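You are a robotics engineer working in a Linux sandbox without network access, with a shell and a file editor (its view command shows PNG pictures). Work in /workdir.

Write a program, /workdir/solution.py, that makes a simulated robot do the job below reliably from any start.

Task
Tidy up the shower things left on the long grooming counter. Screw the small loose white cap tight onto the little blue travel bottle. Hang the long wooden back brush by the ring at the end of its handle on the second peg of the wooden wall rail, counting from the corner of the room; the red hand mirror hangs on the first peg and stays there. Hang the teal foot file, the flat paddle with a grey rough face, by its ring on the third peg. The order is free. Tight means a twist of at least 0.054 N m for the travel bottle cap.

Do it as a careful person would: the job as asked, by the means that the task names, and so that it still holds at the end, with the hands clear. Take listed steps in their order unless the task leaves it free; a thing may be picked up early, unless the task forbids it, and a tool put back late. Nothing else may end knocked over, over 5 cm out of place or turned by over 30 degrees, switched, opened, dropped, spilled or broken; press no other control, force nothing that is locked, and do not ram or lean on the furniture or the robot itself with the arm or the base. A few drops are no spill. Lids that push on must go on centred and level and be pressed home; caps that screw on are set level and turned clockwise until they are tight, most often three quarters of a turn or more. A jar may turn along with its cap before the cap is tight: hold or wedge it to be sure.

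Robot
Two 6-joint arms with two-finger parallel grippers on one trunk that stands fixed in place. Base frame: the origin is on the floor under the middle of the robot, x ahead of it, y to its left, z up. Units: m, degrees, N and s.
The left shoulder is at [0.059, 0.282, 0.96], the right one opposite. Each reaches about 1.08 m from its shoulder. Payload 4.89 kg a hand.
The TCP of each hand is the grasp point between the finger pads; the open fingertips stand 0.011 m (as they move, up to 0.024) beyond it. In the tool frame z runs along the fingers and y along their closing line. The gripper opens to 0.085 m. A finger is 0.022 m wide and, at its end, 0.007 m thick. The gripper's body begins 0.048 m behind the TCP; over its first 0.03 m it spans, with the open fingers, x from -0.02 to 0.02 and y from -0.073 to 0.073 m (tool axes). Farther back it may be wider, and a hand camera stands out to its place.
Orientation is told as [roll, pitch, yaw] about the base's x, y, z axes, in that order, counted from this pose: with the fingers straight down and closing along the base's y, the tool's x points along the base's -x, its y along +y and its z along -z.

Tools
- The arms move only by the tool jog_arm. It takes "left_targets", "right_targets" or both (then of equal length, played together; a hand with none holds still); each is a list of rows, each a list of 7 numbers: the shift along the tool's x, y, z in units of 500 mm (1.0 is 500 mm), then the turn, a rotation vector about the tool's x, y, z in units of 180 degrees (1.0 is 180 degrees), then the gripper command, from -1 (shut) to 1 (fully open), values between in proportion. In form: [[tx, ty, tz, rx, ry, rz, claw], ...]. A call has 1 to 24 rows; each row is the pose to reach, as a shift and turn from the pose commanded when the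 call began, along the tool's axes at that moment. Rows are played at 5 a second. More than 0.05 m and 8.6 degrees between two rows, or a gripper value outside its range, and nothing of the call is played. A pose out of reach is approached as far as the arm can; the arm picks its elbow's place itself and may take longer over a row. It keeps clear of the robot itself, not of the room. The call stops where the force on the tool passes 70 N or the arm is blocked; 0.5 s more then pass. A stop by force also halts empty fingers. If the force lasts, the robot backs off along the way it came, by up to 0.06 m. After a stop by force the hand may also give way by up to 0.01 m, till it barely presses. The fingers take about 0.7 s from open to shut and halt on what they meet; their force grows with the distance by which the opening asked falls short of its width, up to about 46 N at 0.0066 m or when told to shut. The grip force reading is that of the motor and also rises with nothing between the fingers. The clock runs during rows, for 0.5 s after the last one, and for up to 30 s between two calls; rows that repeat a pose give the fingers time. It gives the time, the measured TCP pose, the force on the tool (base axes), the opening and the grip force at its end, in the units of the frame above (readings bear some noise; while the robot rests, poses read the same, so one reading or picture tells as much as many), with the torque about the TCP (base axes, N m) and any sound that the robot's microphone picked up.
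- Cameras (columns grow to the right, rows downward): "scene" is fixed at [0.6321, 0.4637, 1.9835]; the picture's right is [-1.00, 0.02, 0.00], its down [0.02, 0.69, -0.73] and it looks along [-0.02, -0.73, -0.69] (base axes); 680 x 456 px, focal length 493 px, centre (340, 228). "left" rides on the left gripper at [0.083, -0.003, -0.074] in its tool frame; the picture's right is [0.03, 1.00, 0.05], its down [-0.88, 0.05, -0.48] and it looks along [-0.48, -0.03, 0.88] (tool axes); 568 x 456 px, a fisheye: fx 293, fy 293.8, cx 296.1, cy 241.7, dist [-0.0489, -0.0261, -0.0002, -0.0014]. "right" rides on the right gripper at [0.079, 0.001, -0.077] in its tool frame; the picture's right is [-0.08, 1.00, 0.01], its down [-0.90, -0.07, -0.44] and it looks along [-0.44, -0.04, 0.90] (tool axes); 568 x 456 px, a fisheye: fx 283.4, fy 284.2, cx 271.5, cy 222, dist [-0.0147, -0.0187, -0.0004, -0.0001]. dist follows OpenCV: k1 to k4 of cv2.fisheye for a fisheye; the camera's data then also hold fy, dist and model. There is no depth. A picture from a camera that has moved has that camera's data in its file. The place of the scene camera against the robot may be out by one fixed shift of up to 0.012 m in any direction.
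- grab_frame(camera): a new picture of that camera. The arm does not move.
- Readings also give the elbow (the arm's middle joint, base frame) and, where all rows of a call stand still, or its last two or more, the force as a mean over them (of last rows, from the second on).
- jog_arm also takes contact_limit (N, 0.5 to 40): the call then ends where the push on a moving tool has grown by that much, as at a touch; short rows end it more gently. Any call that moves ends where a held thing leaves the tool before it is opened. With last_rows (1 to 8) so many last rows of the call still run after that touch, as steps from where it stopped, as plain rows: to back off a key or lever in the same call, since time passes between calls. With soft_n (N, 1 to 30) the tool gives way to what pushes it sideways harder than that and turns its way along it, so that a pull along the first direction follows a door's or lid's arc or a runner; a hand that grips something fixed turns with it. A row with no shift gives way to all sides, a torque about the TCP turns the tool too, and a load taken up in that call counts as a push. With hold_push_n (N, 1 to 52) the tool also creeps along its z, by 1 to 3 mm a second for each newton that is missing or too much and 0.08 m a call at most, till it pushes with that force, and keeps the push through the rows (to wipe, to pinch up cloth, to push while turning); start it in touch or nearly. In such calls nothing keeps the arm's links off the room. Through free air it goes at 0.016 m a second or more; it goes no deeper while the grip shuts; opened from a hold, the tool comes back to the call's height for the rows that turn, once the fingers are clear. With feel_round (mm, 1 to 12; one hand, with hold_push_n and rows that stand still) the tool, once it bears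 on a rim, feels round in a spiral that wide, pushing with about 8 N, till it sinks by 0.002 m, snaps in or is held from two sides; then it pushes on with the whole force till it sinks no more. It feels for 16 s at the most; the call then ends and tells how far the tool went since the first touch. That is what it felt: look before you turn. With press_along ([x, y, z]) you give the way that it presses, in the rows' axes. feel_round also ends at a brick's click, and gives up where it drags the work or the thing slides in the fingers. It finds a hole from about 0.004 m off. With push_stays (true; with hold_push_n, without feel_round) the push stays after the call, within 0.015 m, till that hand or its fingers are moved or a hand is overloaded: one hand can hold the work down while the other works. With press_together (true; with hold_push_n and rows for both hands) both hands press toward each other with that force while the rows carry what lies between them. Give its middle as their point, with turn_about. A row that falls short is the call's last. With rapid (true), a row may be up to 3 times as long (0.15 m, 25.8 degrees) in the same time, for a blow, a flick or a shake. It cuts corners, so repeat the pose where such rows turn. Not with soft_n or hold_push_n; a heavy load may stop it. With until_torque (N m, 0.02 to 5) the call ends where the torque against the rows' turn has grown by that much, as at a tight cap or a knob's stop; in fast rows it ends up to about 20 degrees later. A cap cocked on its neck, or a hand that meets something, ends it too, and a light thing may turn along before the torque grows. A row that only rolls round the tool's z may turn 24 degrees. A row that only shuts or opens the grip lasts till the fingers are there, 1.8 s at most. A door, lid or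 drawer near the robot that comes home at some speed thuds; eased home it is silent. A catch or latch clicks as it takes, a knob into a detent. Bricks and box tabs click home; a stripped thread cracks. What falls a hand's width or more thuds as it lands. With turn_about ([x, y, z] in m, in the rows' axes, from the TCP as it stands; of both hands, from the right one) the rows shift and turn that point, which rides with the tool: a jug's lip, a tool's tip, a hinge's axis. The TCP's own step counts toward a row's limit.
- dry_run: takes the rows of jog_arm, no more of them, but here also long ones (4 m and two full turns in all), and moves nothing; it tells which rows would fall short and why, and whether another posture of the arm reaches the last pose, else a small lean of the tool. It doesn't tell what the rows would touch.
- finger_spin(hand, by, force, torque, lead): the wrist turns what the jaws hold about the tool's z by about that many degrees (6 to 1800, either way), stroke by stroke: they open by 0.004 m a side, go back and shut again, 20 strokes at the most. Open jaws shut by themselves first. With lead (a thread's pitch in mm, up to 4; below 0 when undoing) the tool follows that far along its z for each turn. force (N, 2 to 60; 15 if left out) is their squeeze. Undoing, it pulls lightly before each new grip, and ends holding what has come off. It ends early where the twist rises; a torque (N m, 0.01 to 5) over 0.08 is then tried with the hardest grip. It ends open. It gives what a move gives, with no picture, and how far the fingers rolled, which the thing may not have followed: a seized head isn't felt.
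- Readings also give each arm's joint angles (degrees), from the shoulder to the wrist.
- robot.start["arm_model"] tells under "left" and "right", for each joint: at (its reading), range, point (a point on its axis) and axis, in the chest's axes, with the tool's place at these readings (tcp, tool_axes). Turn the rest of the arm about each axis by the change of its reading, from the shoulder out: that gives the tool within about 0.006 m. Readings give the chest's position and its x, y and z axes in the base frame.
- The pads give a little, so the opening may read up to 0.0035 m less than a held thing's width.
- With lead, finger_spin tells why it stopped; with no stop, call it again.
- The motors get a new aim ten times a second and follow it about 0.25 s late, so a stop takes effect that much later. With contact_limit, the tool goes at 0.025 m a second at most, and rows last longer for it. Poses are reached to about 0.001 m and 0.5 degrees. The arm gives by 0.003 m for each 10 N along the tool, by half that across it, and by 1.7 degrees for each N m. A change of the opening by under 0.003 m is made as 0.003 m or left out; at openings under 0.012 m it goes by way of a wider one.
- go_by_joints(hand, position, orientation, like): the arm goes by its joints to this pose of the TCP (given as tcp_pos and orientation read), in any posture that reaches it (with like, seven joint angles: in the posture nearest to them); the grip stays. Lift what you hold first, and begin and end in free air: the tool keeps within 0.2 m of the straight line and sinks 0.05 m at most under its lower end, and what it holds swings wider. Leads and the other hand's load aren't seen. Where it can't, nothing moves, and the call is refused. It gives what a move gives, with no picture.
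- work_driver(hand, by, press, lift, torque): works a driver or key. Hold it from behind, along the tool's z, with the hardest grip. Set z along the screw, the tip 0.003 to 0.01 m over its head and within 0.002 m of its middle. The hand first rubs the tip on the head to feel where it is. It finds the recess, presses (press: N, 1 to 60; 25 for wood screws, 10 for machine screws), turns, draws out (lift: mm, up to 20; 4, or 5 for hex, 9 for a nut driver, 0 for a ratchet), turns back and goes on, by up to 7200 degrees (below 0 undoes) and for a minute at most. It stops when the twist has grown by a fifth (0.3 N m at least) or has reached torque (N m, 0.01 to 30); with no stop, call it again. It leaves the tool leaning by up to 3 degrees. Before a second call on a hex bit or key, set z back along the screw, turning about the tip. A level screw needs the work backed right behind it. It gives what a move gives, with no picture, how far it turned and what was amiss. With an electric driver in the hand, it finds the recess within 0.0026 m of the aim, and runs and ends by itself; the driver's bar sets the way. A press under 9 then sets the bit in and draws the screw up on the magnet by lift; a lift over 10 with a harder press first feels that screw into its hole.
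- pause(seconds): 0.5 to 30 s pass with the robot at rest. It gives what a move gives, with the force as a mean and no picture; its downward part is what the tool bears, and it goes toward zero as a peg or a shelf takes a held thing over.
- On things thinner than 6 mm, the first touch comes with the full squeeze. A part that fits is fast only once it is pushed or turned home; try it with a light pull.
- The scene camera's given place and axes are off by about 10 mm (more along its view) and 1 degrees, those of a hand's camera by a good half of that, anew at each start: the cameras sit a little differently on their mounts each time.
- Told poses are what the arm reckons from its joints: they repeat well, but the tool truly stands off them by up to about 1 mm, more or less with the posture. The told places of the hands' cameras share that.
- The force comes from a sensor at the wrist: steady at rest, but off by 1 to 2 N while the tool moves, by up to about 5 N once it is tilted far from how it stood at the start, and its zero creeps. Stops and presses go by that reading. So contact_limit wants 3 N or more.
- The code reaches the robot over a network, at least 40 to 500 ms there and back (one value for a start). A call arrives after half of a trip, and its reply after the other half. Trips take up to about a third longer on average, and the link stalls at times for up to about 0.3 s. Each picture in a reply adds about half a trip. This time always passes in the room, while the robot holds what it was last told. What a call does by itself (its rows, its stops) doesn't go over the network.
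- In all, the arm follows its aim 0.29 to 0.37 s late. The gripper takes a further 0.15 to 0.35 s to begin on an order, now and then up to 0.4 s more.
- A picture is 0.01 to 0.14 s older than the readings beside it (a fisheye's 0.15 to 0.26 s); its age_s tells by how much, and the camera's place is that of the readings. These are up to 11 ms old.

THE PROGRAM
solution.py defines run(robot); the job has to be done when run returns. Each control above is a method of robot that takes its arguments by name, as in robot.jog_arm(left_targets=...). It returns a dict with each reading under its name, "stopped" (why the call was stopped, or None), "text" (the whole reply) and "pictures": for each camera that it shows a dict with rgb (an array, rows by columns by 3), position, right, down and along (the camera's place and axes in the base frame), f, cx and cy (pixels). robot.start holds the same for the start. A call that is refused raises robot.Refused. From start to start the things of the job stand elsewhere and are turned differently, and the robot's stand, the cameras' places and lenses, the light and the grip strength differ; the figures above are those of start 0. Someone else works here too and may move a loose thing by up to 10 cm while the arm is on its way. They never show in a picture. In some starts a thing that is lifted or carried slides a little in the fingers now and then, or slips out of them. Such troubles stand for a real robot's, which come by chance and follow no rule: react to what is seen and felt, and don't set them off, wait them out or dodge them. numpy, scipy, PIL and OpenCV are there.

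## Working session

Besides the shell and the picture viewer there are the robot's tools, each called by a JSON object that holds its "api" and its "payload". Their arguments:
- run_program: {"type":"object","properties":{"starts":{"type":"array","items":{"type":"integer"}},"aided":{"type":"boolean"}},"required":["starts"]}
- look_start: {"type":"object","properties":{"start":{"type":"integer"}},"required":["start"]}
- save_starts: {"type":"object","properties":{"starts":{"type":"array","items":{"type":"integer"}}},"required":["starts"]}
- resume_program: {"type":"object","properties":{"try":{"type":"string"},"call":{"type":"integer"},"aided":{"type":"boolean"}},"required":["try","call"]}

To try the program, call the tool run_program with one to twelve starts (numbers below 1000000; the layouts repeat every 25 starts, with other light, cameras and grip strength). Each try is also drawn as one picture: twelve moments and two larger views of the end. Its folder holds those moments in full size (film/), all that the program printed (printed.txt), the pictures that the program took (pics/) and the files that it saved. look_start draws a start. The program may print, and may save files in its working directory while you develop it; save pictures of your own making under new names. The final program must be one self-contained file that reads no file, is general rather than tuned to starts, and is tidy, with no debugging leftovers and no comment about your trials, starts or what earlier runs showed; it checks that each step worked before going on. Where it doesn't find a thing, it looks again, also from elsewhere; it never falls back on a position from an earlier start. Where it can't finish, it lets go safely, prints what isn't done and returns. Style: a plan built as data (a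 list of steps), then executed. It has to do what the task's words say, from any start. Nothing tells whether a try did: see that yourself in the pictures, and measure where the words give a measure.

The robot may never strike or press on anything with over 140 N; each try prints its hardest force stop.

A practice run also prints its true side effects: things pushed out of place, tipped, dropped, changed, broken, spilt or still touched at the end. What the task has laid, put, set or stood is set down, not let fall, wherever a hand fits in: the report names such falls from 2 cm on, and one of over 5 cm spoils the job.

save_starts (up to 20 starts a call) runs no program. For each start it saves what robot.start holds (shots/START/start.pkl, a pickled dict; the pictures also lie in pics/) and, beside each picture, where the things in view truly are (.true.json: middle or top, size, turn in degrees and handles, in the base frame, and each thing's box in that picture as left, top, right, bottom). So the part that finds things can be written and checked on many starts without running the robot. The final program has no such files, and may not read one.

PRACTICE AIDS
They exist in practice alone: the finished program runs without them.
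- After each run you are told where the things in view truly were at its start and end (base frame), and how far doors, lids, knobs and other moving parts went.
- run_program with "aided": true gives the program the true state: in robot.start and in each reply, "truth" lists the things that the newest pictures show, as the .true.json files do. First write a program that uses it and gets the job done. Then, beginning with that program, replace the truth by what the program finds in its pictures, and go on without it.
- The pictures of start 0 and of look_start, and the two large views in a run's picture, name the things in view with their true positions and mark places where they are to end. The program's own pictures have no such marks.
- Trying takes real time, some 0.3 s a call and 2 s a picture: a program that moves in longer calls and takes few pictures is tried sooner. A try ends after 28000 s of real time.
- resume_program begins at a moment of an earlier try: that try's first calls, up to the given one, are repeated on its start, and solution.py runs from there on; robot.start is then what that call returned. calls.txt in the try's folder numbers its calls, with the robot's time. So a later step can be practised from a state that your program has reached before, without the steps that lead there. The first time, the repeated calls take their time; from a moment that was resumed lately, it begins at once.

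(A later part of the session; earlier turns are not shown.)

{"api": "run_program", "payload": {"starts": [17,39,40,41,42,43,44,45,46,47,48,49], "aided": true}}

```text
start 17: the program ran to its end; ended at 377 s after 212 calls; force stops 0; side effects: none; picture: runs/033_start17/film.png
truly, at the start (base frame, m): travel shampoo bottle middle [0.694, -0.2, 0.901], turned -16.0 degrees; back brush middle [0.871, -0.393, 0.873], turned -96.0 degrees; second peg top [0.985, -0.685, 1.344], turned 176.0 degrees; pumice foot file middle [0.767, -0.432, 0.865], turned -95.0 degrees; third peg top [0.875, -0.677, 1.344], turned 176.0 degrees
truly, at the end (base frame, m): travel shampoo bottle middle [0.692, -0.202, 0.901], turned -21.0 degrees; back brush middle [0.984, -0.669, 1.183], turned 179.0 degrees; second peg top [0.985, -0.685, 1.344], turned 176.0 degrees; pumice foot file middle [0.874, -0.675, 1.25], turned 176.0 degrees; third peg top [0.875, -0.677, 1.344], turned 176.0 degrees; hand mirror middle [1.095, -0.693, 1.246], turned 142.0 degrees; curling iron clamp middle [0.966, -0.532, 0.899], turned to -0.0 degrees (shut 0.0, open 22.0); curling iron switch middle [0.959, -0.643, 0.894], slid to 0.0 (shut 0.0, open 0.012); curling iron middle [0.966, -0.544, 0.876], turned -94.0 degrees
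truly, parts that move: curling iron clamp turns from 0 (shut) to 22 (open) degrees: -0 at the start, -0 to -0 on the way, -0 at the end; curling iron switch slides from 0 (shut) to 12 (open) mm: 0 at the start, 0 to 0 on the way, 0 at the end; right counter top drawer slides from 0 (shut) to 504 (open) mm: 0 at the start, 0 to 0 on the way, 0 at the end; battery tester test button slides from 0 (shut) to 3 (open) mm: -0 at the start, -0 to -0 on the way, -0 at the end; nail lamp start button slides from 0 (shut) to 3 (open) mm: -0 at the start, -0 to -0 on the way, -0 at the end; electric toothbrush power button slides from 0 (shut) to 3 (open) mm: -0 at the start, -0 to -0 on the way, -0 at the end
All done.

start 39: the program ran to its end; ended at 452 s after 240 calls; force stops 0; side effects: none; picture: runs/033_start39/film.png
truly, at the start (base frame, m): travel shampoo bottle middle [0.755, -0.004, 0.892], turned 19.0 degrees; back brush middle [0.794, -0.212, 0.864], turned -80.0 degrees; second peg top [0.949, -0.481, 1.335], turned -176.0 degrees; pumice foot file middle [0.711, -0.191, 0.856], turned -70.0 degrees; third peg top [0.839, -0.488, 1.335], turned -176.0 degrees
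truly, at the end (base frame, m): travel shampoo bottle middle [0.756, -0.006, 0.892], turned 17.0 degrees; back brush middle [0.948, -0.47, 1.175], turned -174.0 degrees; second peg top [0.949, -0.481, 1.335], turned -176.0 degrees; pumice foot file middle [0.838, -0.487, 1.242], turned -176.0 degrees; third peg top [0.839, -0.488, 1.335], turned -176.0 degrees; hand mirror middle [1.059, -0.475, 1.238], turned 150.0 degrees; curling iron clamp middle [0.911, -0.332, 0.89], turned to -0.0 degrees (shut 0.0, open 22.0); curling iron switch middle [0.918, -0.443, 0.885], slid to 0.0 (shut 0.0, open 0.012); curling iron middle [0.911, -0.345, 0.867], turned -86.0 degrees
truly, parts that move: curling iron clamp turns from 0 (shut) to 22 (open) degrees: -0 at the start, -0 to -0 on the way, -0 at the end; curling iron switch slides from 0 (shut) to 12 (open) mm: 0 at the start, 0 to 0 on the way, 0 at the end; right counter top drawer slides from 0 (shut) to 504 (open) mm: 0 at the start, 0 to 0 on the way, 0 at the end; battery tester test button slides from 0 (shut) to 3 (open) mm: -0 at the start, -0 to -0 on the way, -0 at the end; nail lamp start button slides from 0 (shut) to 3 (open) mm: -0 at the start, -0 to -0 on the way, -0 at the end; electric toothbrush power button slides from 0 (shut) to 3 (open) mm: -0 at the start, -0 to -0 on the way, -0 at the end; sensor soap dispenser lid turns from 0 (shut) to 100 (open) degrees: -0 at the start, -0 to -0 on the way, -0 at the end
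hang the back brush: stopped in row 9 (right hand): the held thing left the tool; the commanded pose is now the measured one
All done.

start 40: the program ran to its end; ended at 612 s after 293 calls; force stops 0; side effects: none; picture: runs/033_start40/film.png
truly, at the start (base frame, m): travel shampoo bottle middle [0.797, -0.019, 0.899], turned 45.0 degrees; back brush middle [0.913, -0.196, 0.871], turned -87.0 degrees; second peg top [1.065, -0.466, 1.342], turned -176.0 degrees; pumice foot file middle [0.821, -0.227, 0.863], turned -100.0 degrees; third peg top [0.955, -0.474, 1.342], turned -176.0 degrees
truly, at the end (base frame, m): travel shampoo bottle middle [0.797, -0.02, 0.899], turned 44.0 degrees; back brush middle [1.065, -0.476, 1.182], turned -152.0 degrees; second peg top [1.065, -0.466, 1.342], turned -176.0 degrees; pumice foot file middle [0.956, -0.473, 1.249], turned 4.0 degrees; third peg top [0.955, -0.474, 1.342], turned -176.0 degrees; hand mirror middle [1.175, -0.459, 1.245], turned 150.0 degrees; curling iron clamp middle [1.025, -0.318, 0.897], turned to -0.0 degrees (shut 0.0, open 22.0); curling iron middle [1.026, -0.33, 0.874], turned -86.0 degrees; rechargeable battery middle [1.092, -0.261, 0.884], turned -41.0 degrees
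truly, parts that move: curling iron clamp turns from 0 (shut) to 22 (open) degrees: -0 at the start, -0 to -0 on the way, -0 at the end; curling iron switch slides from 0 (shut) to 12 (open) mm: 0 at the start, 0 to 0 on the way, 0 at the end; battery tester test button slides from 0 (shut) to 3 (open) mm: -0 at the start, -0 to -0 on the way, -0 at the end; right counter top drawer slides from 0 (shut) to 504 (open) mm: 34.7 at the start, 34.7 to 34.7 on the way, 34.7 at the end; nail lamp start button slides from 0 (shut) to 3 (open) mm: -0 at the start, -0 to -0 on the way, -0 at the end; electric toothbrush power button slides from 0 (shut) to 3 (open) mm: -0 at the start, -0 to -0 on the way, -0 at the end
hang the back brush: the back brush is not where it was
hang the back brush: the peg is out of reach
All done.

start 41: the program ran to its end; ended at 361 s after 211 calls; force stops 0; side effects: none; picture: runs/033_start41/film.png
truly, at the start (base frame, m): travel shampoo bottle middle [0.802, -0.109, 0.9], turned -70.0 degrees; back brush middle [0.745, -0.318, 0.872], turned -95.0 degrees; second peg top [0.847, -0.602, 1.344], turned 173.0 degrees; pumice foot file middle [0.601, -0.317, 0.864], turned 40.0 degrees; third peg top [0.737, -0.59, 1.344], turned 173.0 degrees
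truly, at the end (base frame, m): travel shampoo bottle middle [0.802, -0.11, 0.9], turned -73.0 degrees; back brush middle [0.844, -0.619, 1.184], turned -83.0 degrees; second peg top [0.847, -0.602, 1.344], turned 173.0 degrees; pumice foot file middle [0.736, -0.605, 1.252], turned 62.0 degrees; third peg top [0.737, -0.59, 1.344], turned 173.0 degrees; hand mirror middle [0.956, -0.616, 1.246], turned 139.0 degrees; curling iron clamp middle [0.835, -0.449, 0.899], turned to -0.0 degrees (shut 0.0, open 22.0); curling iron middle [0.834, -0.462, 0.876], turned -97.0 degrees; rechargeable battery middle [0.906, -0.394, 0.885], turned -108.0 degrees
truly, parts that move: curling iron clamp turns from 0 (shut) to 22 (open) degrees: -0 at the start, -0 to -0 on the way, -0 at the end; battery tester test button slides from 0 (shut) to 3 (open) mm: -0 at the start, -0 to -0 on the way, -0 at the end; curling iron switch slides from 0 (shut) to 12 (open) mm: 0 at the start, 0 to 0 on the way, 0 at the end; right counter top drawer slides from 0 (shut) to 504 (open) mm: 32.5 at the start, 32.5 to 32.5 on the way, 32.5 at the end; nail lamp start button slides from 0 (shut) to 3 (open) mm: -0 at the start, -0 to -0 on the way, -0 at the end; electric toothbrush power button slides from 0 (shut) to 3 (open) mm: -0 at the start, -0 to -0 on the way, -0 at the end
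All done.

start 42: the program ran to its end; ended at 399 s after 209 calls; force stops 0; side effects: none; picture: runs/033_start42/film.png
truly, at the start (base frame, m): travel shampoo bottle middle [0.694, -0.2, 0.901], turned -16.0 degrees; back brush middle [0.871, -0.393, 0.873], turned -96.0 degrees; second peg top [0.985, -0.685, 1.344], turned 176.0 degrees; pumice foot file middle [0.767, -0.432, 0.865], turned -95.0 degrees; third peg top [0.875, -0.677, 1.344], turned 176.0 degrees
truly, at the end (base frame, m): travel shampoo bottle middle [0.693, -0.2, 0.901], turned -17.0 degrees; back brush middle [0.98, -0.683, 1.184], turned -109.0 degrees; second peg top [0.985, -0.685, 1.344], turned 176.0 degrees; pumice foot file middle [0.875, -0.674, 1.251], turned 83.0 degrees; third peg top [0.875, -0.677, 1.344], turned 176.0 degrees; hand mirror middle [1.095, -0.693, 1.246], turned 142.0 degrees; curling iron clamp middle [0.966, -0.532, 0.899], turned to -0.0 degrees (shut 0.0, open 22.0); curling iron switch middle [0.959, -0.643, 0.894], slid to 0.0 (shut 0.0, open 0.012); curling iron middle [0.966, -0.544, 0.876], turned -94.0 degrees
truly, parts that move: curling iron clamp turns from 0 (shut) to 22 (open) degrees: -0 at the start, -0 to -0 on the way, -0 at the end; battery tester test button slides from 0 (shut) to 3 (open) mm: -0 at the start, -0 to -0 on the way, -0 at the end; curling iron switch slides from 0 (shut) to 12 (open) mm: 0 at the start, 0 to 0 on the way, 0 at the end; right counter top drawer slides from 0 (shut) to 504 (open) mm: 0 at the start, 0 to 0 on the way, 0 at the end; nail lamp start button slides from 0 (shut) to 3 (open) mm: -0 at the start, -0 to -0 on the way, -0 at the end; electric toothbrush power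 button slides from 0 (shut) to 3 (open) mm: -0 at the start, -0 to -0 on the way, -0 at the end
All done.

start 43: the program ran to its end; ended at 489 s after 267 calls; force stops 0; side effects: none; picture: runs/033_start43/film.png
truly, at the start (base frame, m): travel shampoo bottle middle [0.812, 0.06, 0.899], turned -47.0 degrees; back brush middle [0.828, -0.257, 0.871], turned -94.0 degrees; second peg top [0.952, -0.528, 1.343], turned 180.0 degrees; pumice foot file middle [0.719, -0.28, 0.863], turned -103.0 degrees; third peg top [0.842, -0.527, 1.343], turned 180.0 degrees
truly, at the end (base frame, m): travel shampoo bottle middle [0.812, 0.061, 0.899], turned -46.0 degrees; back brush middle [0.952, -0.518, 1.182], turned -6.0 degrees; second peg top [0.952, -0.528, 1.343], turned 180.0 degrees; pumice foot file middle [0.843, -0.525, 1.249], turned -21.0 degrees; third peg top [0.842, -0.527, 1.343], turned 180.0 degrees; hand mirror middle [1.062, -0.529, 1.245], turned 146.0 degrees; curling iron clamp middle [0.923, -0.377, 0.898], turned to -0.0 degrees (shut 0.0, open 22.0); curling iron middle [0.923, -0.389, 0.875], turned -90.0 degrees; lipstick middle [1.208, -0.331, 1.408], turned -74.0 degrees; lipstick middle [1.208, -0.283, 1.408], turned -78.0 degrees
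truly, parts that move: curling iron clamp turns from 0 (shut) to 22 (open) degrees: -0 at the start, -0 to -0 on the way, -0 at the end; nail lamp start button slides from 0 (shut) to 3 (open) mm: -0 at the start, -0 to -0 on the way, -0 at the end; curling iron switch slides from 0 (shut) to 12 (open) mm: 0 at the start, 0 to 0 on the way, 0 at the end; right counter top drawer slides from 0 (shut) to 504 (open) mm: 0 at the start, 0 to 0 on the way, 0 at the end; battery tester test button slides from 0 (shut) to 3 (open) mm: -0 at the start, -0 to -0 on the way, -0 at the end; electric toothbrush power button slides from 0 (shut) to 3 (open) mm: -0 at the start, -0 to -0 on the way, -0 at the end
All done.

start 44: the program ran to its end; ended at 556 s after 316 calls; force stops 0; side effects: none; picture: runs/033_start44/film.png
truly, at the start (base frame, m): travel shampoo bottle middle [0.617, 0.027, 0.897], turned -23.0 degrees; back brush middle [0.807, -0.299, 0.869], turned -90.0 degrees; second peg top [0.944, -0.557, 1.34], turned -178.0 degrees; pumice foot file middle [0.693, -0.368, 0.861], turned -114.0 degrees; third peg top [0.834, -0.561, 1.34], turned -178.0 degrees
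truly, at the end (base frame, m): travel shampoo bottle middle [0.617, 0.027, 0.897], turned -22.0 degrees; back brush middle [0.944, -0.552, 1.18], turned -50.0 degrees; second peg top [0.944, -0.557, 1.34], turned -178.0 degrees; pumice foot file middle [0.835, -0.56, 1.247], turned -43.0 degrees; third peg top [0.834, -0.561, 1.34], turned -178.0 degrees; hand mirror middle [1.054, -0.554, 1.243], turned 148.0 degrees; curling iron clamp middle [0.91, -0.407, 0.895], turned to -0.0 degrees (shut 0.0, open 22.0); curling iron middle [0.91, -0.419, 0.872], turned -88.0 degrees
truly, parts that move: curling iron clamp turns from 0 (shut) to 22 (open) degrees: -0 at the start, -0 to -0 on the way, -0 at the end; curling iron switch slides from 0 (shut) to 12 (open) mm: 0 at the start, 0 to 0 on the way, 0 at the end; right counter top drawer slides from 0 (shut) to 504 (open) mm: 0 at the start, 0 to 0 on the way, 0 at the end; battery tester test button slides from 0 (shut) to 3 (open) mm: -0 at the start, -0 to -0 on the way, -0 at the end; nail lamp start button slides from 0 (shut) to 3 (open) mm: -0 at the start, -0 to -0 on the way, -0 at the end; electric toothbrush power button slides from 0 (shut) to 3 (open) mm: -0 at the start, -0 to -0 on the way, -0 at the end; sensor soap dispenser lid turns from 0 (shut) to 100 (open) degrees: -0 at the start, -0 to -0 on the way, -0 at the end; counter right door turns from 0 (shut) to 95 (open) degrees: 0 at the start, 0 to 0 on the way, 0 at the end
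hang the back brush: stopped in row 5 (right hand): the held thing left the tool; the commanded pose is now the measured one
hang the back brush: the back brush is not where it was
hang the foot file: stopped in row 12 (right hand): the held thing left the tool; the commanded pose is now the measured one
All done.

start 45: the program ran to its end; ended at 382 s after 210 calls; force stops 0; side effects: none; picture: runs/033_start45/film.png
truly, at the start (base frame, m): travel shampoo bottle middle [0.601, -0.231, 0.909], turned -129.0 degrees; back brush middle [0.765, -0.356, 0.881], turned -106.0 degrees; second peg top [0.881, -0.649, 1.352], turned 177.0 degrees; pumice foot file middle [0.659, -0.401, 0.873], turned -90.0 degrees; third peg top [0.771, -0.643, 1.352], turned 177.0 degrees
truly, at the end (base frame, m): travel shampoo bottle middle [0.601, -0.23, 0.909], turned -128.0 degrees; back brush middle [0.882, -0.645, 1.192], turned -63.0 degrees; second peg top [0.881, -0.649, 1.352], turned 177.0 degrees; pumice foot file middle [0.77, -0.642, 1.259], turned 177.0 degrees; third peg top [0.771, -0.643, 1.352], turned 177.0 degrees; hand mirror middle [0.991, -0.655, 1.255], turned 143.0 degrees; curling iron clamp middle [0.86, -0.496, 0.907], turned to -0.0 degrees (shut 0.0, open 22.0); curling iron switch middle [0.854, -0.607, 0.902], slid to 0.0 (shut 0.0, open 0.012); curling iron middle [0.859, -0.509, 0.884], turned -93.0 degrees; travel bottle cap middle [0.601, -0.23, 0.947], turned 73.0 degrees; rechargeable battery middle [0.929, -0.464, 0.894], turned -76.0 degrees
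truly, parts that move: curling iron clamp turns from 0 (shut) to 22 (open) degrees: -0 at the start, -0 to -0 on the way, -0 at the end; curling iron switch slides from 0 (shut) to 12 (open) mm: 0 at the start, 0 to 0 on the way, 0 at the end; right counter top drawer slides from 0 (shut) to 504 (open) mm: 87.3 at the start, 87.3 to 87.3 on the way, 87.3 at the end; battery tester test button slides from 0 (shut) to 3 (open) mm: -0 at the start, -0 to -0 on the way, -0 at the end; nail lamp start button slides from 0 (shut) to 3 (open) mm: -0 at the start, -0 to -0 on the way, -0 at the end; electric toothbrush power button slides from 0 (shut) to 3 (open) mm: -0 at the start, -0 to -0 on the way, -0 at the end
All done.

start 46: the program ran to its end; ended at 525 s after 288 calls; force stops 0; side effects: none; picture: runs/033_start46/film.png
truly, at the start (base frame, m): travel shampoo bottle middle [0.707, -0.383, 0.895], turned 13.0 degrees; back brush middle [0.764, -0.379, 0.867], turned -81.0 degrees; second peg top [0.885, -0.655, 1.339], turned 177.0 degrees; pumice foot file middle [0.6, -0.335, 0.859], turned -100.0 degrees; third peg top [0.775, -0.649, 1.339], turned 177.0 degrees
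truly, at the end (base frame, m): travel shampoo bottle middle [0.707, -0.383, 0.895], turned 19.0 degrees; back brush middle [0.886, -0.637, 1.178], turned -19.0 degrees; second peg top [0.885, -0.655, 1.339], turned 177.0 degrees; pumice foot file middle [0.775, -0.645, 1.245], turned 177.0 degrees; third peg top [0.775, -0.649, 1.339], turned 177.0 degrees; hand mirror middle [0.995, -0.663, 1.241], turned 143.0 degrees; travel bottle cap middle [0.707, -0.383, 0.933], turned 114.0 degrees; curling iron clamp middle [0.865, -0.503, 0.893], turned to -0.0 degrees (shut 0.0, open 22.0); curling iron switch middle [0.858, -0.614, 0.889], slid to 0.0 (shut 0.0, open 0.012); curling iron middle [0.864, -0.515, 0.87], turned -93.0 degrees
truly, parts that move: curling iron clamp turns from 0 (shut) to 22 (open) degrees: -0 at the start, -0 to -0 on the way, -0 at the end; battery tester test button slides from 0 (shut) to 3 (open) mm: -0 at the start, -0 to -0 on the way, -0 at the end; curling iron switch slides from 0 (shut) to 12 (open) mm: 0 at the start, 0 to 0 on the way, 0 at the end; right counter top drawer slides from 0 (shut) to 504 (open) mm: 0 at the start, 0 to 0 on the way, 0 at the end; nail lamp start button slides from 0 (shut) to 3 (open) mm: -0 at the start, -0 to -0 on the way, -0 at the end; electric toothbrush power button slides from 0 (shut) to 3 (open) mm: -0 at the start, -0 to -0 on the way, -0 at the end
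All done.

start 47: the program ran to its end; ended at 648 s after 342 calls; force stops 0; side effects: none; picture: runs/033_start47/film.png
truly, at the start (base frame, m): travel shampoo bottle middle [0.728, -0.23, 0.898], turned 176.0 degrees; back brush middle [0.837, -0.354, 0.87], turned -80.0 degrees; second peg top [0.966, -0.634, 1.341], turned 178.0 degrees; pumice foot file middle [0.755, -0.36, 0.862], turned -78.0 degrees; third peg top [0.856, -0.63, 1.341], turned 178.0 degrees
truly, at the end (base frame, m): travel shampoo bottle middle [0.728, -0.23, 0.898], turned 179.0 degrees; back brush middle [0.966, -0.628, 1.18], turned 179.0 degrees; second peg top [0.966, -0.634, 1.341], turned 178.0 degrees; pumice foot file middle [0.856, -0.633, 1.247], turned 144.0 degrees; third peg top [0.856, -0.63, 1.341], turned 178.0 degrees; hand mirror middle [1.076, -0.638, 1.243], turned 144.0 degrees; curling iron clamp middle [0.943, -0.482, 0.896], turned to -0.0 degrees (shut 0.0, open 22.0); travel bottle cap middle [0.728, -0.23, 0.935], turned -67.0 degrees; curling iron middle [0.942, -0.494, 0.873], turned -92.0 degrees
truly, parts that move: curling iron clamp turns from 0 (shut) to 22 (open) degrees: -0 at the start, -0 to -0 on the way, -0 at the end; curling iron switch slides from 0 (shut) to 12 (open) mm: 0 at the start, 0 to 0 on the way, 0 at the end; battery tester test button slides from 0 (shut) to 3 (open) mm: -0 at the start, -0 to -0 on the way, -0 at the end; right counter top drawer slides from 0 (shut) to 504 (open) mm: 0 at the start, 0 to 0 on the way, 0 at the end; nail lamp start button slides from 0 (shut) to 3 (open) mm: -0 at the start, -0 to -0 on the way, -0 at the end; electric toothbrush power button slides from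 0 (shut) to 3 (open) mm: -0 at the start, -0 to -0 on the way, -0 at the end; sensor soap dispenser lid turns from 0 (shut) to 100 (open) degrees: -0 at the start, -0 to -0 on the way, -0 at the end
hang the foot file: the fingers missed the foot file
screw the cap on: the cap has slipped
All done.

start 48: the program ran to its end; ended at 443 s after 210 calls; force stops 0; side effects: none; picture: runs/033_start48/film.png
truly, at the start (base frame, m): travel shampoo bottle middle [0.746, 0.02, 0.895], turned -49.0 degrees; back brush middle [0.909, -0.325, 0.867], turned -89.0 degrees; second peg top [1.043, -0.584, 1.338], turned -176.0 degrees; pumice foot file middle [0.782, -0.382, 0.859], turned -131.0 degrees; third peg top [0.933, -0.591, 1.338], turned -176.0 degrees
truly, at the end (base frame, m): travel shampoo bottle middle [0.743, 0.019, 0.895], turned -48.0 degrees; back brush middle [1.041, -0.577, 1.178], turned 164.0 degrees; second peg top [1.043, -0.584, 1.338], turned -176.0 degrees; pumice foot file middle [0.934, -0.589, 1.245], turned 4.0 degrees; third peg top [0.933, -0.591, 1.338], turned -176.0 degrees; hand mirror middle [1.153, -0.577, 1.241], turned 150.0 degrees; curling iron clamp middle [1.004, -0.435, 0.893], turned to -0.0 degrees (shut 0.0, open 22.0); curling iron middle [1.005, -0.448, 0.87], turned -86.0 degrees
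truly, parts that move: curling iron clamp turns from 0 (shut) to 22 (open) degrees: -0 at the start, -0 to -0 on the way, -0 at the end; curling iron switch slides from 0 (shut) to 12 (open) mm: 0 at the start, 0 to 0 on the way, 0 at the end; right counter top drawer slides from 0 (shut) to 504 (open) mm: 0 at the start, 0 to 0 on the way, 0 at the end; battery tester test button slides from 0 (shut) to 3 (open) mm: -0 at the start, -0 to -0 on the way, -0 at the end; nail lamp start button slides from 0 (shut) to 3 (open) mm: -0 at the start, -0 to -0 on the way, -0 at the end; electric toothbrush power button slides from 0 (shut) to 3 (open) mm: -0 at the start, -0 to -0 on the way, -0 at the end
All done.

start 49: the program ran to its end; ended at 731 s after 416 calls; force stops 0; side effects: none; picture: runs/033_start49/film.png
truly, at the start (base frame, m): travel shampoo bottle middle [0.637, -0.172, 0.91], turned 64.0 degrees; back brush middle [0.79, -0.42, 0.882], turned -88.0 degrees; second peg top [0.917, -0.591, 1.354], turned -179.0 degrees; pumice foot file middle [0.652, -0.35, 0.874], turned -116.0 degrees; third peg top [0.807, -0.593, 1.354], turned -179.0 degrees
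truly, at the end (base frame, m): travel shampoo bottle middle [0.637, -0.172, 0.91], turned 64.0 degrees; back brush middle [0.919, -0.58, 1.193], turned -4.0 degrees; second peg top [0.917, -0.591, 1.354], turned -179.0 degrees; pumice foot file middle [0.808, -0.589, 1.26], turned 1.0 degrees; third peg top [0.807, -0.593, 1.354], turned -179.0 degrees; hand mirror middle [1.027, -0.591, 1.256], turned 147.0 degrees; curling iron clamp middle [0.887, -0.441, 0.908], turned to -0.0 degrees (shut 0.0, open 22.0); curling iron switch middle [0.888, -0.552, 0.904], slid to 0.0 (shut 0.0, open 0.012); curling iron middle [0.887, -0.453, 0.885], turned -89.0 degrees; travel bottle cap middle [0.637, -0.172, 0.948], turned -120.0 degrees
truly, parts that move: curling iron clamp turns from 0 (shut) to 22 (open) degrees: -0 at the start, -0 to -0 on the way, -0 at the end; curling iron switch slides from 0 (shut) to 12 (open) mm: 0 at the start, 0 to 0 on the way, 0 at the end; right counter top drawer slides from 0 (shut) to 504 (open) mm: 0 at the start, 0 to 0 on the way, 0 at the end; battery tester test button slides from 0 (shut) to 3 (open) mm: -0 at the start, -0 to -0 on the way, -0 at the end; nail lamp start button slides from 0 (shut) to 3 (open) mm: -0 at the start, -0 to -0 on the way, -0 at the end; electric toothbrush power button slides from 0 (shut) to 3 (open) mm: -0 at the start, -0 to -0 on the way, -0 at the end; sensor soap dispenser lid turns from 0 (shut) to 100 (open) degrees: -0 at the start, -0 to -0 on the way, -0 at the end; counter right door turns from 0 (shut) to 95 (open) degrees: 0 at the start, 0 to 0 on the way, 0 at the end
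hang the back brush: stopped in row 5 (right hand): the held thing left the tool; the commanded pose is now the measured one
screw the cap on: the cap has slipped
screw the cap on: the bottle had to be moved out of the way first
screw the cap on: stopped in row 18 (right hand): the held thing left the tool; the commanded pose is now the measured one
All done.
```

```bash
cd /workdir; cp dev/sol.py solution.py; grep -n -B22 -A3 "out of reach" runs/033_start40/log.txt | cut -c1-230; grep -n -B8 "not where it was" runs/033_start4[04]/log.txt | cut -c1-230
```

```text
84-   = find_on_counter BOTTLE [796.6, -19.4, 859.7] yaw 0.0 size 0.989 support 0.84 in hand [50.6, -65.5, 130.3] 0.4s
85-90 168.3 pick_by_handle>take>travel r  [858.5, -66.5, 983.4] q6 105.7 F [0.0, 0.0, -0.2] Mz -0.03 w 0.0364 0.1 
86-91 169.9 hang>pick_by_handle>take r  [871.8, -59.4, 932.3] q6 106.4 F [-0.1, -0.2, -0.1] Mz 0.0 w 0.0364 0.1 
87-93 PIC pick_by_handle>take>confirm
88-   = fit BRUSH [878.0, 34.0, 864.2] yaw 89.3 size 1.006 support 0.89 in hand [93.5, 3.8, 68.3] 0.0s
89-94 175.2 hang>pick_by_handle>take r {'contact_limit': 5} [876.8, -57.4, 884.1] q6 105.9 F [0.3, -0.8, 0.0] Mz -0.01 w 0.036 0.0 
90-95 176.9 pick_by_handle>take>grip r  [876.8, -57.4, 884.0] q6 105.9 F [0.2, -0.2, 0.0] Mz -0.02 w 0.0199 60.9 
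91-96 180.1 pick_by_handle>rise>glide r  [849.7, -69.9, 1004.0] q6 105.6 F [-0.1, -0.5, -1.7] Mz -0.03 w 0.0199 60.6 
92-      TRUE ack brush [849.0, -128.0, 988.0] (-91.0, 3) in hand [-58.1, 0.0, 15.9]
93-97 183.7 hang>travel r  [748.2, -82.3, 1019.0] q6 13.3 F [0.2, -0.4, -1.9] Mz -0.02 w 0.0199 60.8 
94-      TRUE ack brush [806.0, -79.0, 1004.0] (3.0, 2) in hand [-57.8, 0.5, 15.2]
95-98 187.2 hang>travel r  [820.8, -146.8, 1059.9] q6 -82.9 F [0.0, -0.6, -1.3] Mz -0.05 w 0.0199 60.5 
96-      TRUE ack brush [817.0, -89.0, 1044.0] (93.0, 2) in hand [-57.9, 0.7, 16.0]
97-100 PIC hang>measure_ring
98-   = best_fit back brush [824.8, -237.6, 1044.3] yaw -87.1 size 0.993 support 0.98 in hand [91.0, 0.6, 15.5] 0.0s
99-101 193.2 hang>travel r  [802.9, -314.5, 1263.2] q6 -159.5 F [2.9, -0.9, -1.8] Mz -0.26 w 0.0199 60.6 
100-      TRUE ack brush [804.0, -315.0, 1201.0] (139.0, 79) in hand [-59.2, -0.0, 19.1]
101-102 195.8 hang r  [1008.0, -389.1, 1263.7] q6 -164.7 F [2.9, -1.0, -1.7] Mz -0.25 w 0.0199 60.5 
102-      TRUE ack brush [1009.0, -390.0, 1201.0] (141.0, 79) in hand [-59.6, -0.4, 19.4]
103-      TRUE ack brush [1009.0, -390.0, 1200.0] (142.0, 79) in hand [-60.2, -0.5, 19.2]
104-104 PIC hang>thread>measure_ring
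105-   = best_fit back brush [1035.9, -412.7, 1345.8] yaw -38.9 size 0.993 support 0.91 in hand [89.6, 0.3, 10.8] 0.0s
106:!!!! hang the back brush: the peg is out of reach
107-105 200.8 recover r  [935.7, -327.6, 1291.8] q6 -161.7 F [2.8, -1.4, -1.3] Mz -0.21 w 0.0199 60.6 
108-      TRUE ack brush [936.0, -328.0, 1229.0] (141.0, 79) in hand [-59.9, -0.3, 18.7]
109-106 204.9 recover>travel r  [854.2, -128.5, 1059.8] q6 -128.3 F [-0.4, -1.0, -1.2] Mz -0.02 w 0.0199 60.6 
runs/033_start40/log.txt-58-65 PIC hang>pick_by_handle
runs/033_start40/log.txt-59-   = find_on_counter BOTTLE [796.9, -19.9, 859.7] yaw 0.0 size 0.989 support 0.98 in hand [137.0, -88.5, 129.3] 0.5s
runs/033_start40/log.txt-60-66 124.1 pick_by_handle>take>travel r  [892.0, -145.4, 982.6] q6 97.5 F [-0.1, -0.3, 0.4] Mz -0.04 w 0.0364 0.1 
runs/033_start40/log.txt-61-67 125.6 hang>pick_by_handle>take r  [904.7, -141.5, 933.6] q6 97.8 F [0.1, -0.2, 0.8] Mz -0.02 w 0.0364 0.1 
runs/033_start40/log.txt-62-      TRUE ack brush [904.0, -178.0, 871.0] (-88.0, 0) in hand [-36.2, -2.0, 62.7]
runs/033_start40/log.txt-63-      TRUE ack brush [876.0, -115.0, 871.0] (-90.0, 0) in hand [27.9, -28.1, 61.9]
runs/033_start40/log.txt-64-69 PIC pick_by_handle>take>confirm
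runs/033_start40/log.txt-65-   = fit BRUSH [908.5, -50.0, 864.2] yaw 91.6 size 0.999 support 0.13 in hand [91.7, 6.5, 68.5] 0.0s
runs/033_start40/log.txt:66:!!!! hang the back brush: the back brush is not where it was
--
runs/033_start44/log.txt-105-122 PIC hang>pick_by_handle
runs/033_start44/log.txt-106-   = find_on_counter None
runs/033_start44/log.txt-107-123 202.3 pick_by_handle>take>travel r  [807.2, -229.9, 980.4] q6 94.5 F [0.2, 0.4, 0.1] Mz -0.01 w 0.0363 0.1 
runs/033_start44/log.txt-108-124 203.7 hang>pick_by_handle>take r  [807.4, -229.4, 930.5] q6 94.5 F [0.7, 0.6, 0.2] Mz -0.01 w 0.0363 0.1 
runs/033_start44/log.txt-109-      TRUE ack brush [795.0, -232.0, 869.0] (-91.0, 0) in hand [-2.5, -12.4, 61.5]
runs/033_start44/log.txt-110-      TRUE ack brush [791.0, -210.0, 869.0] (-91.0, 0) in hand [19.3, -16.5, 61.6]
runs/033_start44/log.txt-111-126 PIC pick_by_handle>take>confirm
runs/033_start44/log.txt-112-   = fit BRUSH [809.3, -151.5, 861.9] yaw 88.4 size 0.998 support 0.10 in hand [77.9, 1.6, 68.6] 0.0s
runs/033_start44/log.txt:113:!!!! hang the back brush: the back brush is not where it was
```

```bash
cd /workdir; sed -n 59,114p dev/p1_geometry.py; sed -n 130,175p dev/p4_shapes.py; cat dev/fake.py; cat dev/ds.py
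```

```text
class Chain:
    """Closed-form kinematics of one arm; the left arm is the right one's mirror image."""

    def __init__(self, start, side):
        model = start["arm_model"][side]
        self.flip = np.eye(3) if side == "right" else MIRROR
        point = np.array(model["point"]) @ self.flip
        across, wrist = np.array(model["axis"][1]) @ self.flip, np.array(model["axis"][5]) @ self.flip
        self.root = point[0] + np.array(start["chest position"]) @ self.flip
        self.upper = np.linalg.norm(np.cross(point[3] - point[1], across))
        self.fore = np.linalg.norm(np.cross(point[4] - point[3], across))
        self.offset = abs((point[5] - point[0]) @ across)
        self.link = abs((point[6] - point[5]) @ wrist)
        self.hand = np.linalg.norm(np.cross(np.array(model["tcp"]) @ self.flip - point[5], wrist))
        self.limits = np.delete(np.array(model["range"]), 2, axis=0)

    def bones(self, joints):
        a = np.radians(joints)
        out = np.array([np.cos(a[0]), np.sin(a[0]), 0])
        across = np.array([-out[1], out[0], 0])
        elbow = self.root + self.upper * (out * np.sin(a[1]) + UP * np.cos(a[1]))
        wrist = elbow + self.fore * (out * np.sin(a[1] + a[2]) + UP * np.cos(a[1] + a[2]))
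        dip = a[1] + a[2] - a[3]
        link = out * np.cos(dip) - UP * np.sin(dip)
        z = -(out * np.sin(dip) + UP * np.cos(dip)) * np.sin(a[4]) + across * np.cos(a[4])
        x = -link * np.cos(a[5]) - np.cross(z, link) * np.sin(a[5])
        centre = wrist + self.offset * across + self.link * link
        return [v @ self.flip for v in (self.root, elbow, wrist, centre, across, z, x)]

    def forward(self, joints):
        *_, centre, _, z, x = self.bones(joints)
        return frame(centre + self.hand * z, z, x)

    def inverse(self, tool, wrist_sign=1):
        x, z, tcp = tool[:3, 0] @ self.flip, tool[:3, 2] @ self.flip, tool[:3, 3] @ self.flip
        centre = tcp - self.hand * z - self.root
        radius = np.hypot(centre[0], centre[1])
        if radius < self.offset + 0.02:
            return None
        swing = np.arctan2(centre[1], centre[0]) - np.arcsin(self.offset / radius)
        out = np.array([np.cos(swing), np.sin(swing), 0])
        across = np.array([-out[1], out[0], 0])
        bend = wrist_sign * np.arccos(np.clip(z @ across, -1, 1))
        dip = np.arctan2(-wrist_sign * (z @ out), -wrist_sign * z[2])
        link = out * np.cos(dip) - UP * np.sin(dip)
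        roll = np.arctan2(-x @ np.cross(z, link), -x @ link)
        wrist = centre - self.link * link
        ahead, height = wrist @ out, wrist[2]
        cosine = (ahead ** 2 + height ** 2 - self.upper ** 2 - self.fore ** 2) / (2 * self.upper * self.fore)
        if abs(cosine) > 1:
            return None
        elbow = np.arccos(cosine)
        lift = np.arctan2(ahead, height) - np.arctan2(self.fore * np.sin(elbow), self.upper + self.fore * cosine)
        joints = np.degrees([swing, lift, elbow, lift + elbow - dip, bend, roll])
        joints[3] = (joints[3] - self.limits[3, 0]) % 360 + self.limits[3, 0]
        return joints if np.all((joints >= self.limits[:, 0]) & (joints <= self.limits[:, 1])) else None

BRUSH_FACE, FILE_FACE = top_face(0.0098, 0.211, (0.053, 0.030)), top_face(0.008, 0.086, (0.048, 0.021))
BRUSH = Shape("back brush", lambda _eye: BRUSH_FACE, (0.6, -0.5, -1), 0.08, tint=(0.01, -0.22),
              circle=(0.017, HANDLE_THICKNESS), least_score=0.3, inset=0.0033, face=BRUSH_FACE, length=0.317,
              neck=0.211, grasp=0.08)
FILE = Shape("foot file", lambda eye: with_sides(eye, *FILE_FACE), (0, -1, 0), 0.2, tint=(-0.57, 0.22),
             circle=(RING_OUTER, HANDLE_THICKNESS), least_score=0.48, face=FILE_FACE, length=0.182, neck=0.086,
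             grasp=0.06)
CAP = Shape("cap", cap_top_outline, (0.6, -1, 1), 0.15, tint=(-0.15, 0.18), circle=(CAP_RADIUS, CAP_HEIGHT),
            least_score=0.6, width=2 * CAP_RADIUS, round=True)
LYING_CAP = replace(CAP, outline=lying_cap_outline, circle=(0.0085, 0.015), round=False)
UPTURNED_CAP = replace(CAP, outline=cap_rim_outline, hue=(0.3, -0.7, 0.7), contrast=0.05, least_score=0.45, inset=0.001)
BOTTLE = Shape("bottle", bottle_outline, (-0.3, 0, 1), 0.35, tint=(-0.55, 0.7), circle=(BOTTLE_RADIUS, BOTTLE_SHOULDER),
               least_score=0.3, width=2 * BOTTLE_RADIUS, round=True, thin_walled=True)
CAPPED_BOTTLE = replace(BOTTLE, outline=capped_outline)
LYING_BOTTLE = replace(BOTTLE, outline=lying_bottle_outline, circle=(BOTTLE_RADIUS, BOTTLE_RADIUS), least_score=0.26,
                       round=False)
ON_COUNTER = BRUSH, FILE, CAP, LYING_CAP, UPTURNED_CAP, BOTTLE, CAPPED_BOTTLE, LYING_BOTTLE
PEG = Shape("peg", peg_outline, (-0.3, 1, -1), 0.25)


@dataclass
class Sighting:
    """Where a thing is, its size against its model, and the share of its outline that was found."""
    shape: Shape
    place: np.ndarray
    size: float = 1.0
    support: float = 0.0

    @property
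    def point(self):
        return self.place[:3, 3]

    @property
    def squeeze(self):
        """The opening to ask for in order to hold the thing."""
        return self.shape.width * self.size - 0.004 if self.shape.thin_walled else 0.0


def traced(view, sighting):
    """The model's outline points, with their pixels and outward directions in a picture."""
    points, outward = sighting.shape.outline(carry(np.linalg.inv(sighting.place), view.eye) / sighting.size)
    pixels, beyond = view.project(carry(sighting.place, [points * sighting.size + outward * d for d in (0, 1e-4)]))
    return points, pixels, unit(beyond - pixels)


# kinematic test of sol.py with a fake robot and true sightings
import time,sys,pickle,numpy as np, sol as M
from sol import *
import tr
np.set_printoptions(precision=3,suppress=True,linewidth=200)
class Fake:
    class Refused(Exception): pass
    def __init__(s,k,mod=None):
        s.start=pickle.load(open(f'/workdir/shots/{k}/start.pkl','rb')); T=tr.truth(k); s.room=tr.room_of(T); s.st=dict(s.start); s.st['text']=''
        z0=s.room[2,3]; s.at={}
        for sh,key in ((BRUSH,'back brush'),(FILE,'foot file'),(BOTTLE,'shampoo bottle')):
            t=tr.get(T,key); c=np.array(t['centre']); c[2]=z0; u=-heading(t['yaw'])
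            s.at[sh.name]=frame(c+u*(t['size'][0]/2-0.018)+UP*0.0045,UP,u) if sh.length else pose(c)
        s.at['cap']=pose(carry(s.room,(0.085,0.565,0))); s.ch={d:Chain(s.start,d) for d in ('left','right')}; s.worst={}; s.held=None; s.q5=0; s.apart=9; s.calls=0; s.capped=False
        s.home=dict(s.at)
        if mod: mod(s)
    def tool(s,d): return pose(s.st[d+'_tcp_pos'],Rotation.from_euler('xyz',s.st[d+'_orientation'],degrees=True).as_matrix()@FINGERS_DOWN)
    def put(s,d,T,q):
        s.st[d+'_tcp_pos']=T[:3,3]; s.st[d+'_orientation']=Rotation.from_matrix(T[:3,:3]@FINGERS_DOWN.T).as_euler('xyz',degrees=True); s.st[d+'_joint angles']=np.insert(q,2,0)
    def pts(s,d):
        b=s.ch[d].bones(np.delete(s.st[d+'_joint angles'],2)); P=[b[0]+0.138*b[4],b[1]+0.138*b[4],b[1],b[2],b[2]+0.134*b[4],b[3],b[3]+0.12*b[5]]
        return np.vstack([np.linspace(p,q,5) for p,q in zip(P,P[1:])])
    def jog_arm(s,**kw):
        s.st['stopped']=None; s.calls+=1; s.capped|='feel_round' in kw
        for d in ('left','right'):
            if d+'_targets' not in kw: continue
            rows=kw[d+'_targets']; T0=last=s.tool(d); assert 1<=len(rows)<=24
            if kw.get('contact_limit')==3 or kw.get('contact_limit')==5 and rows[-1][2]<-0.005 and s.held and s.held[0]=='cap' or 'until_torque' in kw:
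                rows=rows[:max(1,int(len(rows)*0.4))]; s.st['stopped']='asked'
            for r in rows:
                T=T0@pose(np.array(r[:3])*0.5,Rotation.from_rotvec(np.array(r[3:6])*np.pi).as_matrix()); q0=np.delete(s.st[d+'_joint angles'],2); q=s.ch[d].inverse(T,np.sign(q0[4]))
                g=gap(last,T); assert g[0]<0.048 and g[1]<8.3 and -1<=r[6]<=1,(g,r); last=T
                assert q is not None and np.abs(q-q0).max()<35,(q,q0)
                s.put(d,T,q); s.q5=max(s.q5,abs(q[4])); s.apart=min(s.apart,np.linalg.norm(s.pts('left')[:,None]-s.pts('right'),axis=2).min())
                c=getattr(s.job,d).clearances(q,s.room)[:6]
                for i,n in enumerate(KEEP_OUT): s.worst[n[:4]]=round(float(min(s.worst.get(n[:4],9),c[:,i].min())),3)
            w=(rows[-1][6]+1)*0.0425
            if d=='right' and s.held: s.at[s.held[0]]=T@s.held[1]
            if d=='right': s.held=None
            for n,W in (('back brush',0.02),('foot file',0.017),('cap',0.0207),('bottle',0.03)):
                p=carry(np.linalg.inv(s.at[n]),carry(T,UP*0.017*(' ' in n)))
                if w<W and ((abs(p[1])<0.01 and -0.21<p[0]<0 and abs(p[2])<0.03) if n[1] in 'ao' and ' ' in n else np.hypot(*p[:2])<0.015 and p[2]<(0.075 if n=='bottle' else 0.035)):
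                    w=W
                    if d=='right': s.held=n,np.linalg.inv(T)@s.at[n]
            if not s.held: s.at['bottle']=pose([*s.at['bottle'][:2,3],s.room[2,3]])
            for n in ('back brush','foot file'):
                if not s.held and s.at[n][2,3]<s.room[2,3]+0.06 and n in s.job.moved and s.was==n: a=s.at[n]; s.at[n]=frame([*a[:2,3],s.room[2,3]+0.0045],UP,a[:3,0])
            s.was=s.held and s.held[0]
            s.st[d+'_width']=w; s.st['t']+=0.2*len(rows)+0.9; s.st['right_moment']=[0,0,0.2 if len(rows)<=2 and rows[-1][5]>0.003 else 0]
        return dict(s.st)
    def go_by_joints(s,hand,position,orientation,like):
        q=np.delete(like,2); s.put(hand,s.ch[hand].forward(q),q); return dict(s.st)
    def pause(s,seconds): s.st['t']+=seconds+0.9; return dict(s.st)
    def grab_frame(s,camera): s.st['t']+=0.6; return s.start
def trial(k,mod=None,verbose=True):
    F=Fake(k,mod); out=[]
    M.View=lambda *a:type('V',(),dict(open=np.zeros(1),tool=a[2])); M.find_fallen=lambda *a:None; M.counter_height=lambda *a:0; M.find_room=lambda *a:F.room.copy()
    class Cal:
        def __init__(s,r): s.mount=np.zeros(6); s.height=r[2,3]
        add=solve=lambda *a:None
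    M.Calibration=Cal
    M.find_on_counter=lambda v,sh,room,near=None:Sighting([x for x in ON_COUNTER if x.name==sh][1 if F.capped and sh=='bottle' else 0],F.at[sh].copy(),1,1)
    M.fit=lambda v,g,*a:Sighting(g.shape,F.at[g.shape.name].copy(),1,1); M.best_fit=lambda v,g,*a:M.fit(v,g[0])
    M.find_in_hand=lambda v,h:M.fit(v,h); M.find_rail=lambda *a:np.array([0.275,0.015,0.481]); M.hollowness=lambda *a:0; M.hangs_on=lambda *a:True
    M.find_pegs=lambda *a:{2:F.room@pose((0.33,0.0825,0.481)),3:F.room@pose((0.2205,0.0825,0.481))}
    def bare(v,room):
        P=lattice(room,(0,0.42),(0.1,0.9),0.004); L=carry(np.linalg.inv(room),P); d=np.minimum(L[...,0],0.26-L[...,0])
        for n,T in F.at.items():
            for x in np.arange(0,{'back brush':0.3,'foot file':0.17}.get(n,0)+0.001,0.02): d=np.minimum(d,np.linalg.norm(P-carry(T,-X*x),axis=2)-0.02)
        return P,d
    M.bare_spots=getattr(F,'bare',bare)
    class J(Job):
        def __init__(s,r): super().__init__(r); F.job=s
        def threading_way(s,peg):
            w=super().threading_way(peg); s.att=ATT[-1]; return w
        def leave_hanging(s,peg):
            T=s.right.tool; super().leave_hanging(peg); out.append(f'{len(out)}{s.att} turn {gap(T,s.right.tool)[1]:.0f}')
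        def any_hold(s,*a):
            t=time.process_time(); h=super().any_hold(*a); out.append(f'hold {h and np.round(h,3).tolist()} {time.process_time()-t:.0f}s'); return h
        def drag_by_head(s,t,b):
            super().drag_by_head(t,b); out.append('dragged'); F.at[t.shape.name]=F.home[t.shape.name]
        def carry_bottle(s,to): out.append('carry %.3f'%np.linalg.norm(to-F.at['bottle'][:3,3])); super().carry_bottle(to)
    ATT=[]
    M.ring_on=lambda peg,d,*a:(ATT.append(tuple(map(float,a))),ring_on(peg,d,*a))[1]
    M.Job=J; M.print=lambda *a:out.append(' '.join(a))
    M.run(F)
    if verbose: print(k,'t %.0f'%F.st['t'],F.calls,'q5 %.0f apart %.2f'%(F.q5,F.apart),list(F.worst.values()),list(dict.fromkeys(out)))
    return F,out
if __name__=='__main__':
    for k in map(int,sys.argv[1:]) if sys.argv[1:] else range(14): trial(k)
import glob,re,dd
def runs(since=20):
    out={}
    for f in sorted(glob.glob('/workdir/runs/0*_start*/log.txt')):
        r=f.split('/')[-2]
        if int(r[:3])>=since and 'PIC find_pegs' in open(f).read(): out[int(r.split('start')[1])]=r
    return dict(sorted(out.items()))
def pics(run,pattern):
    return [int(n) for n in re.findall(r'^(\d+) PIC '+pattern,open(f'/workdir/runs/{run}/log.txt').read(),re.M)]
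```

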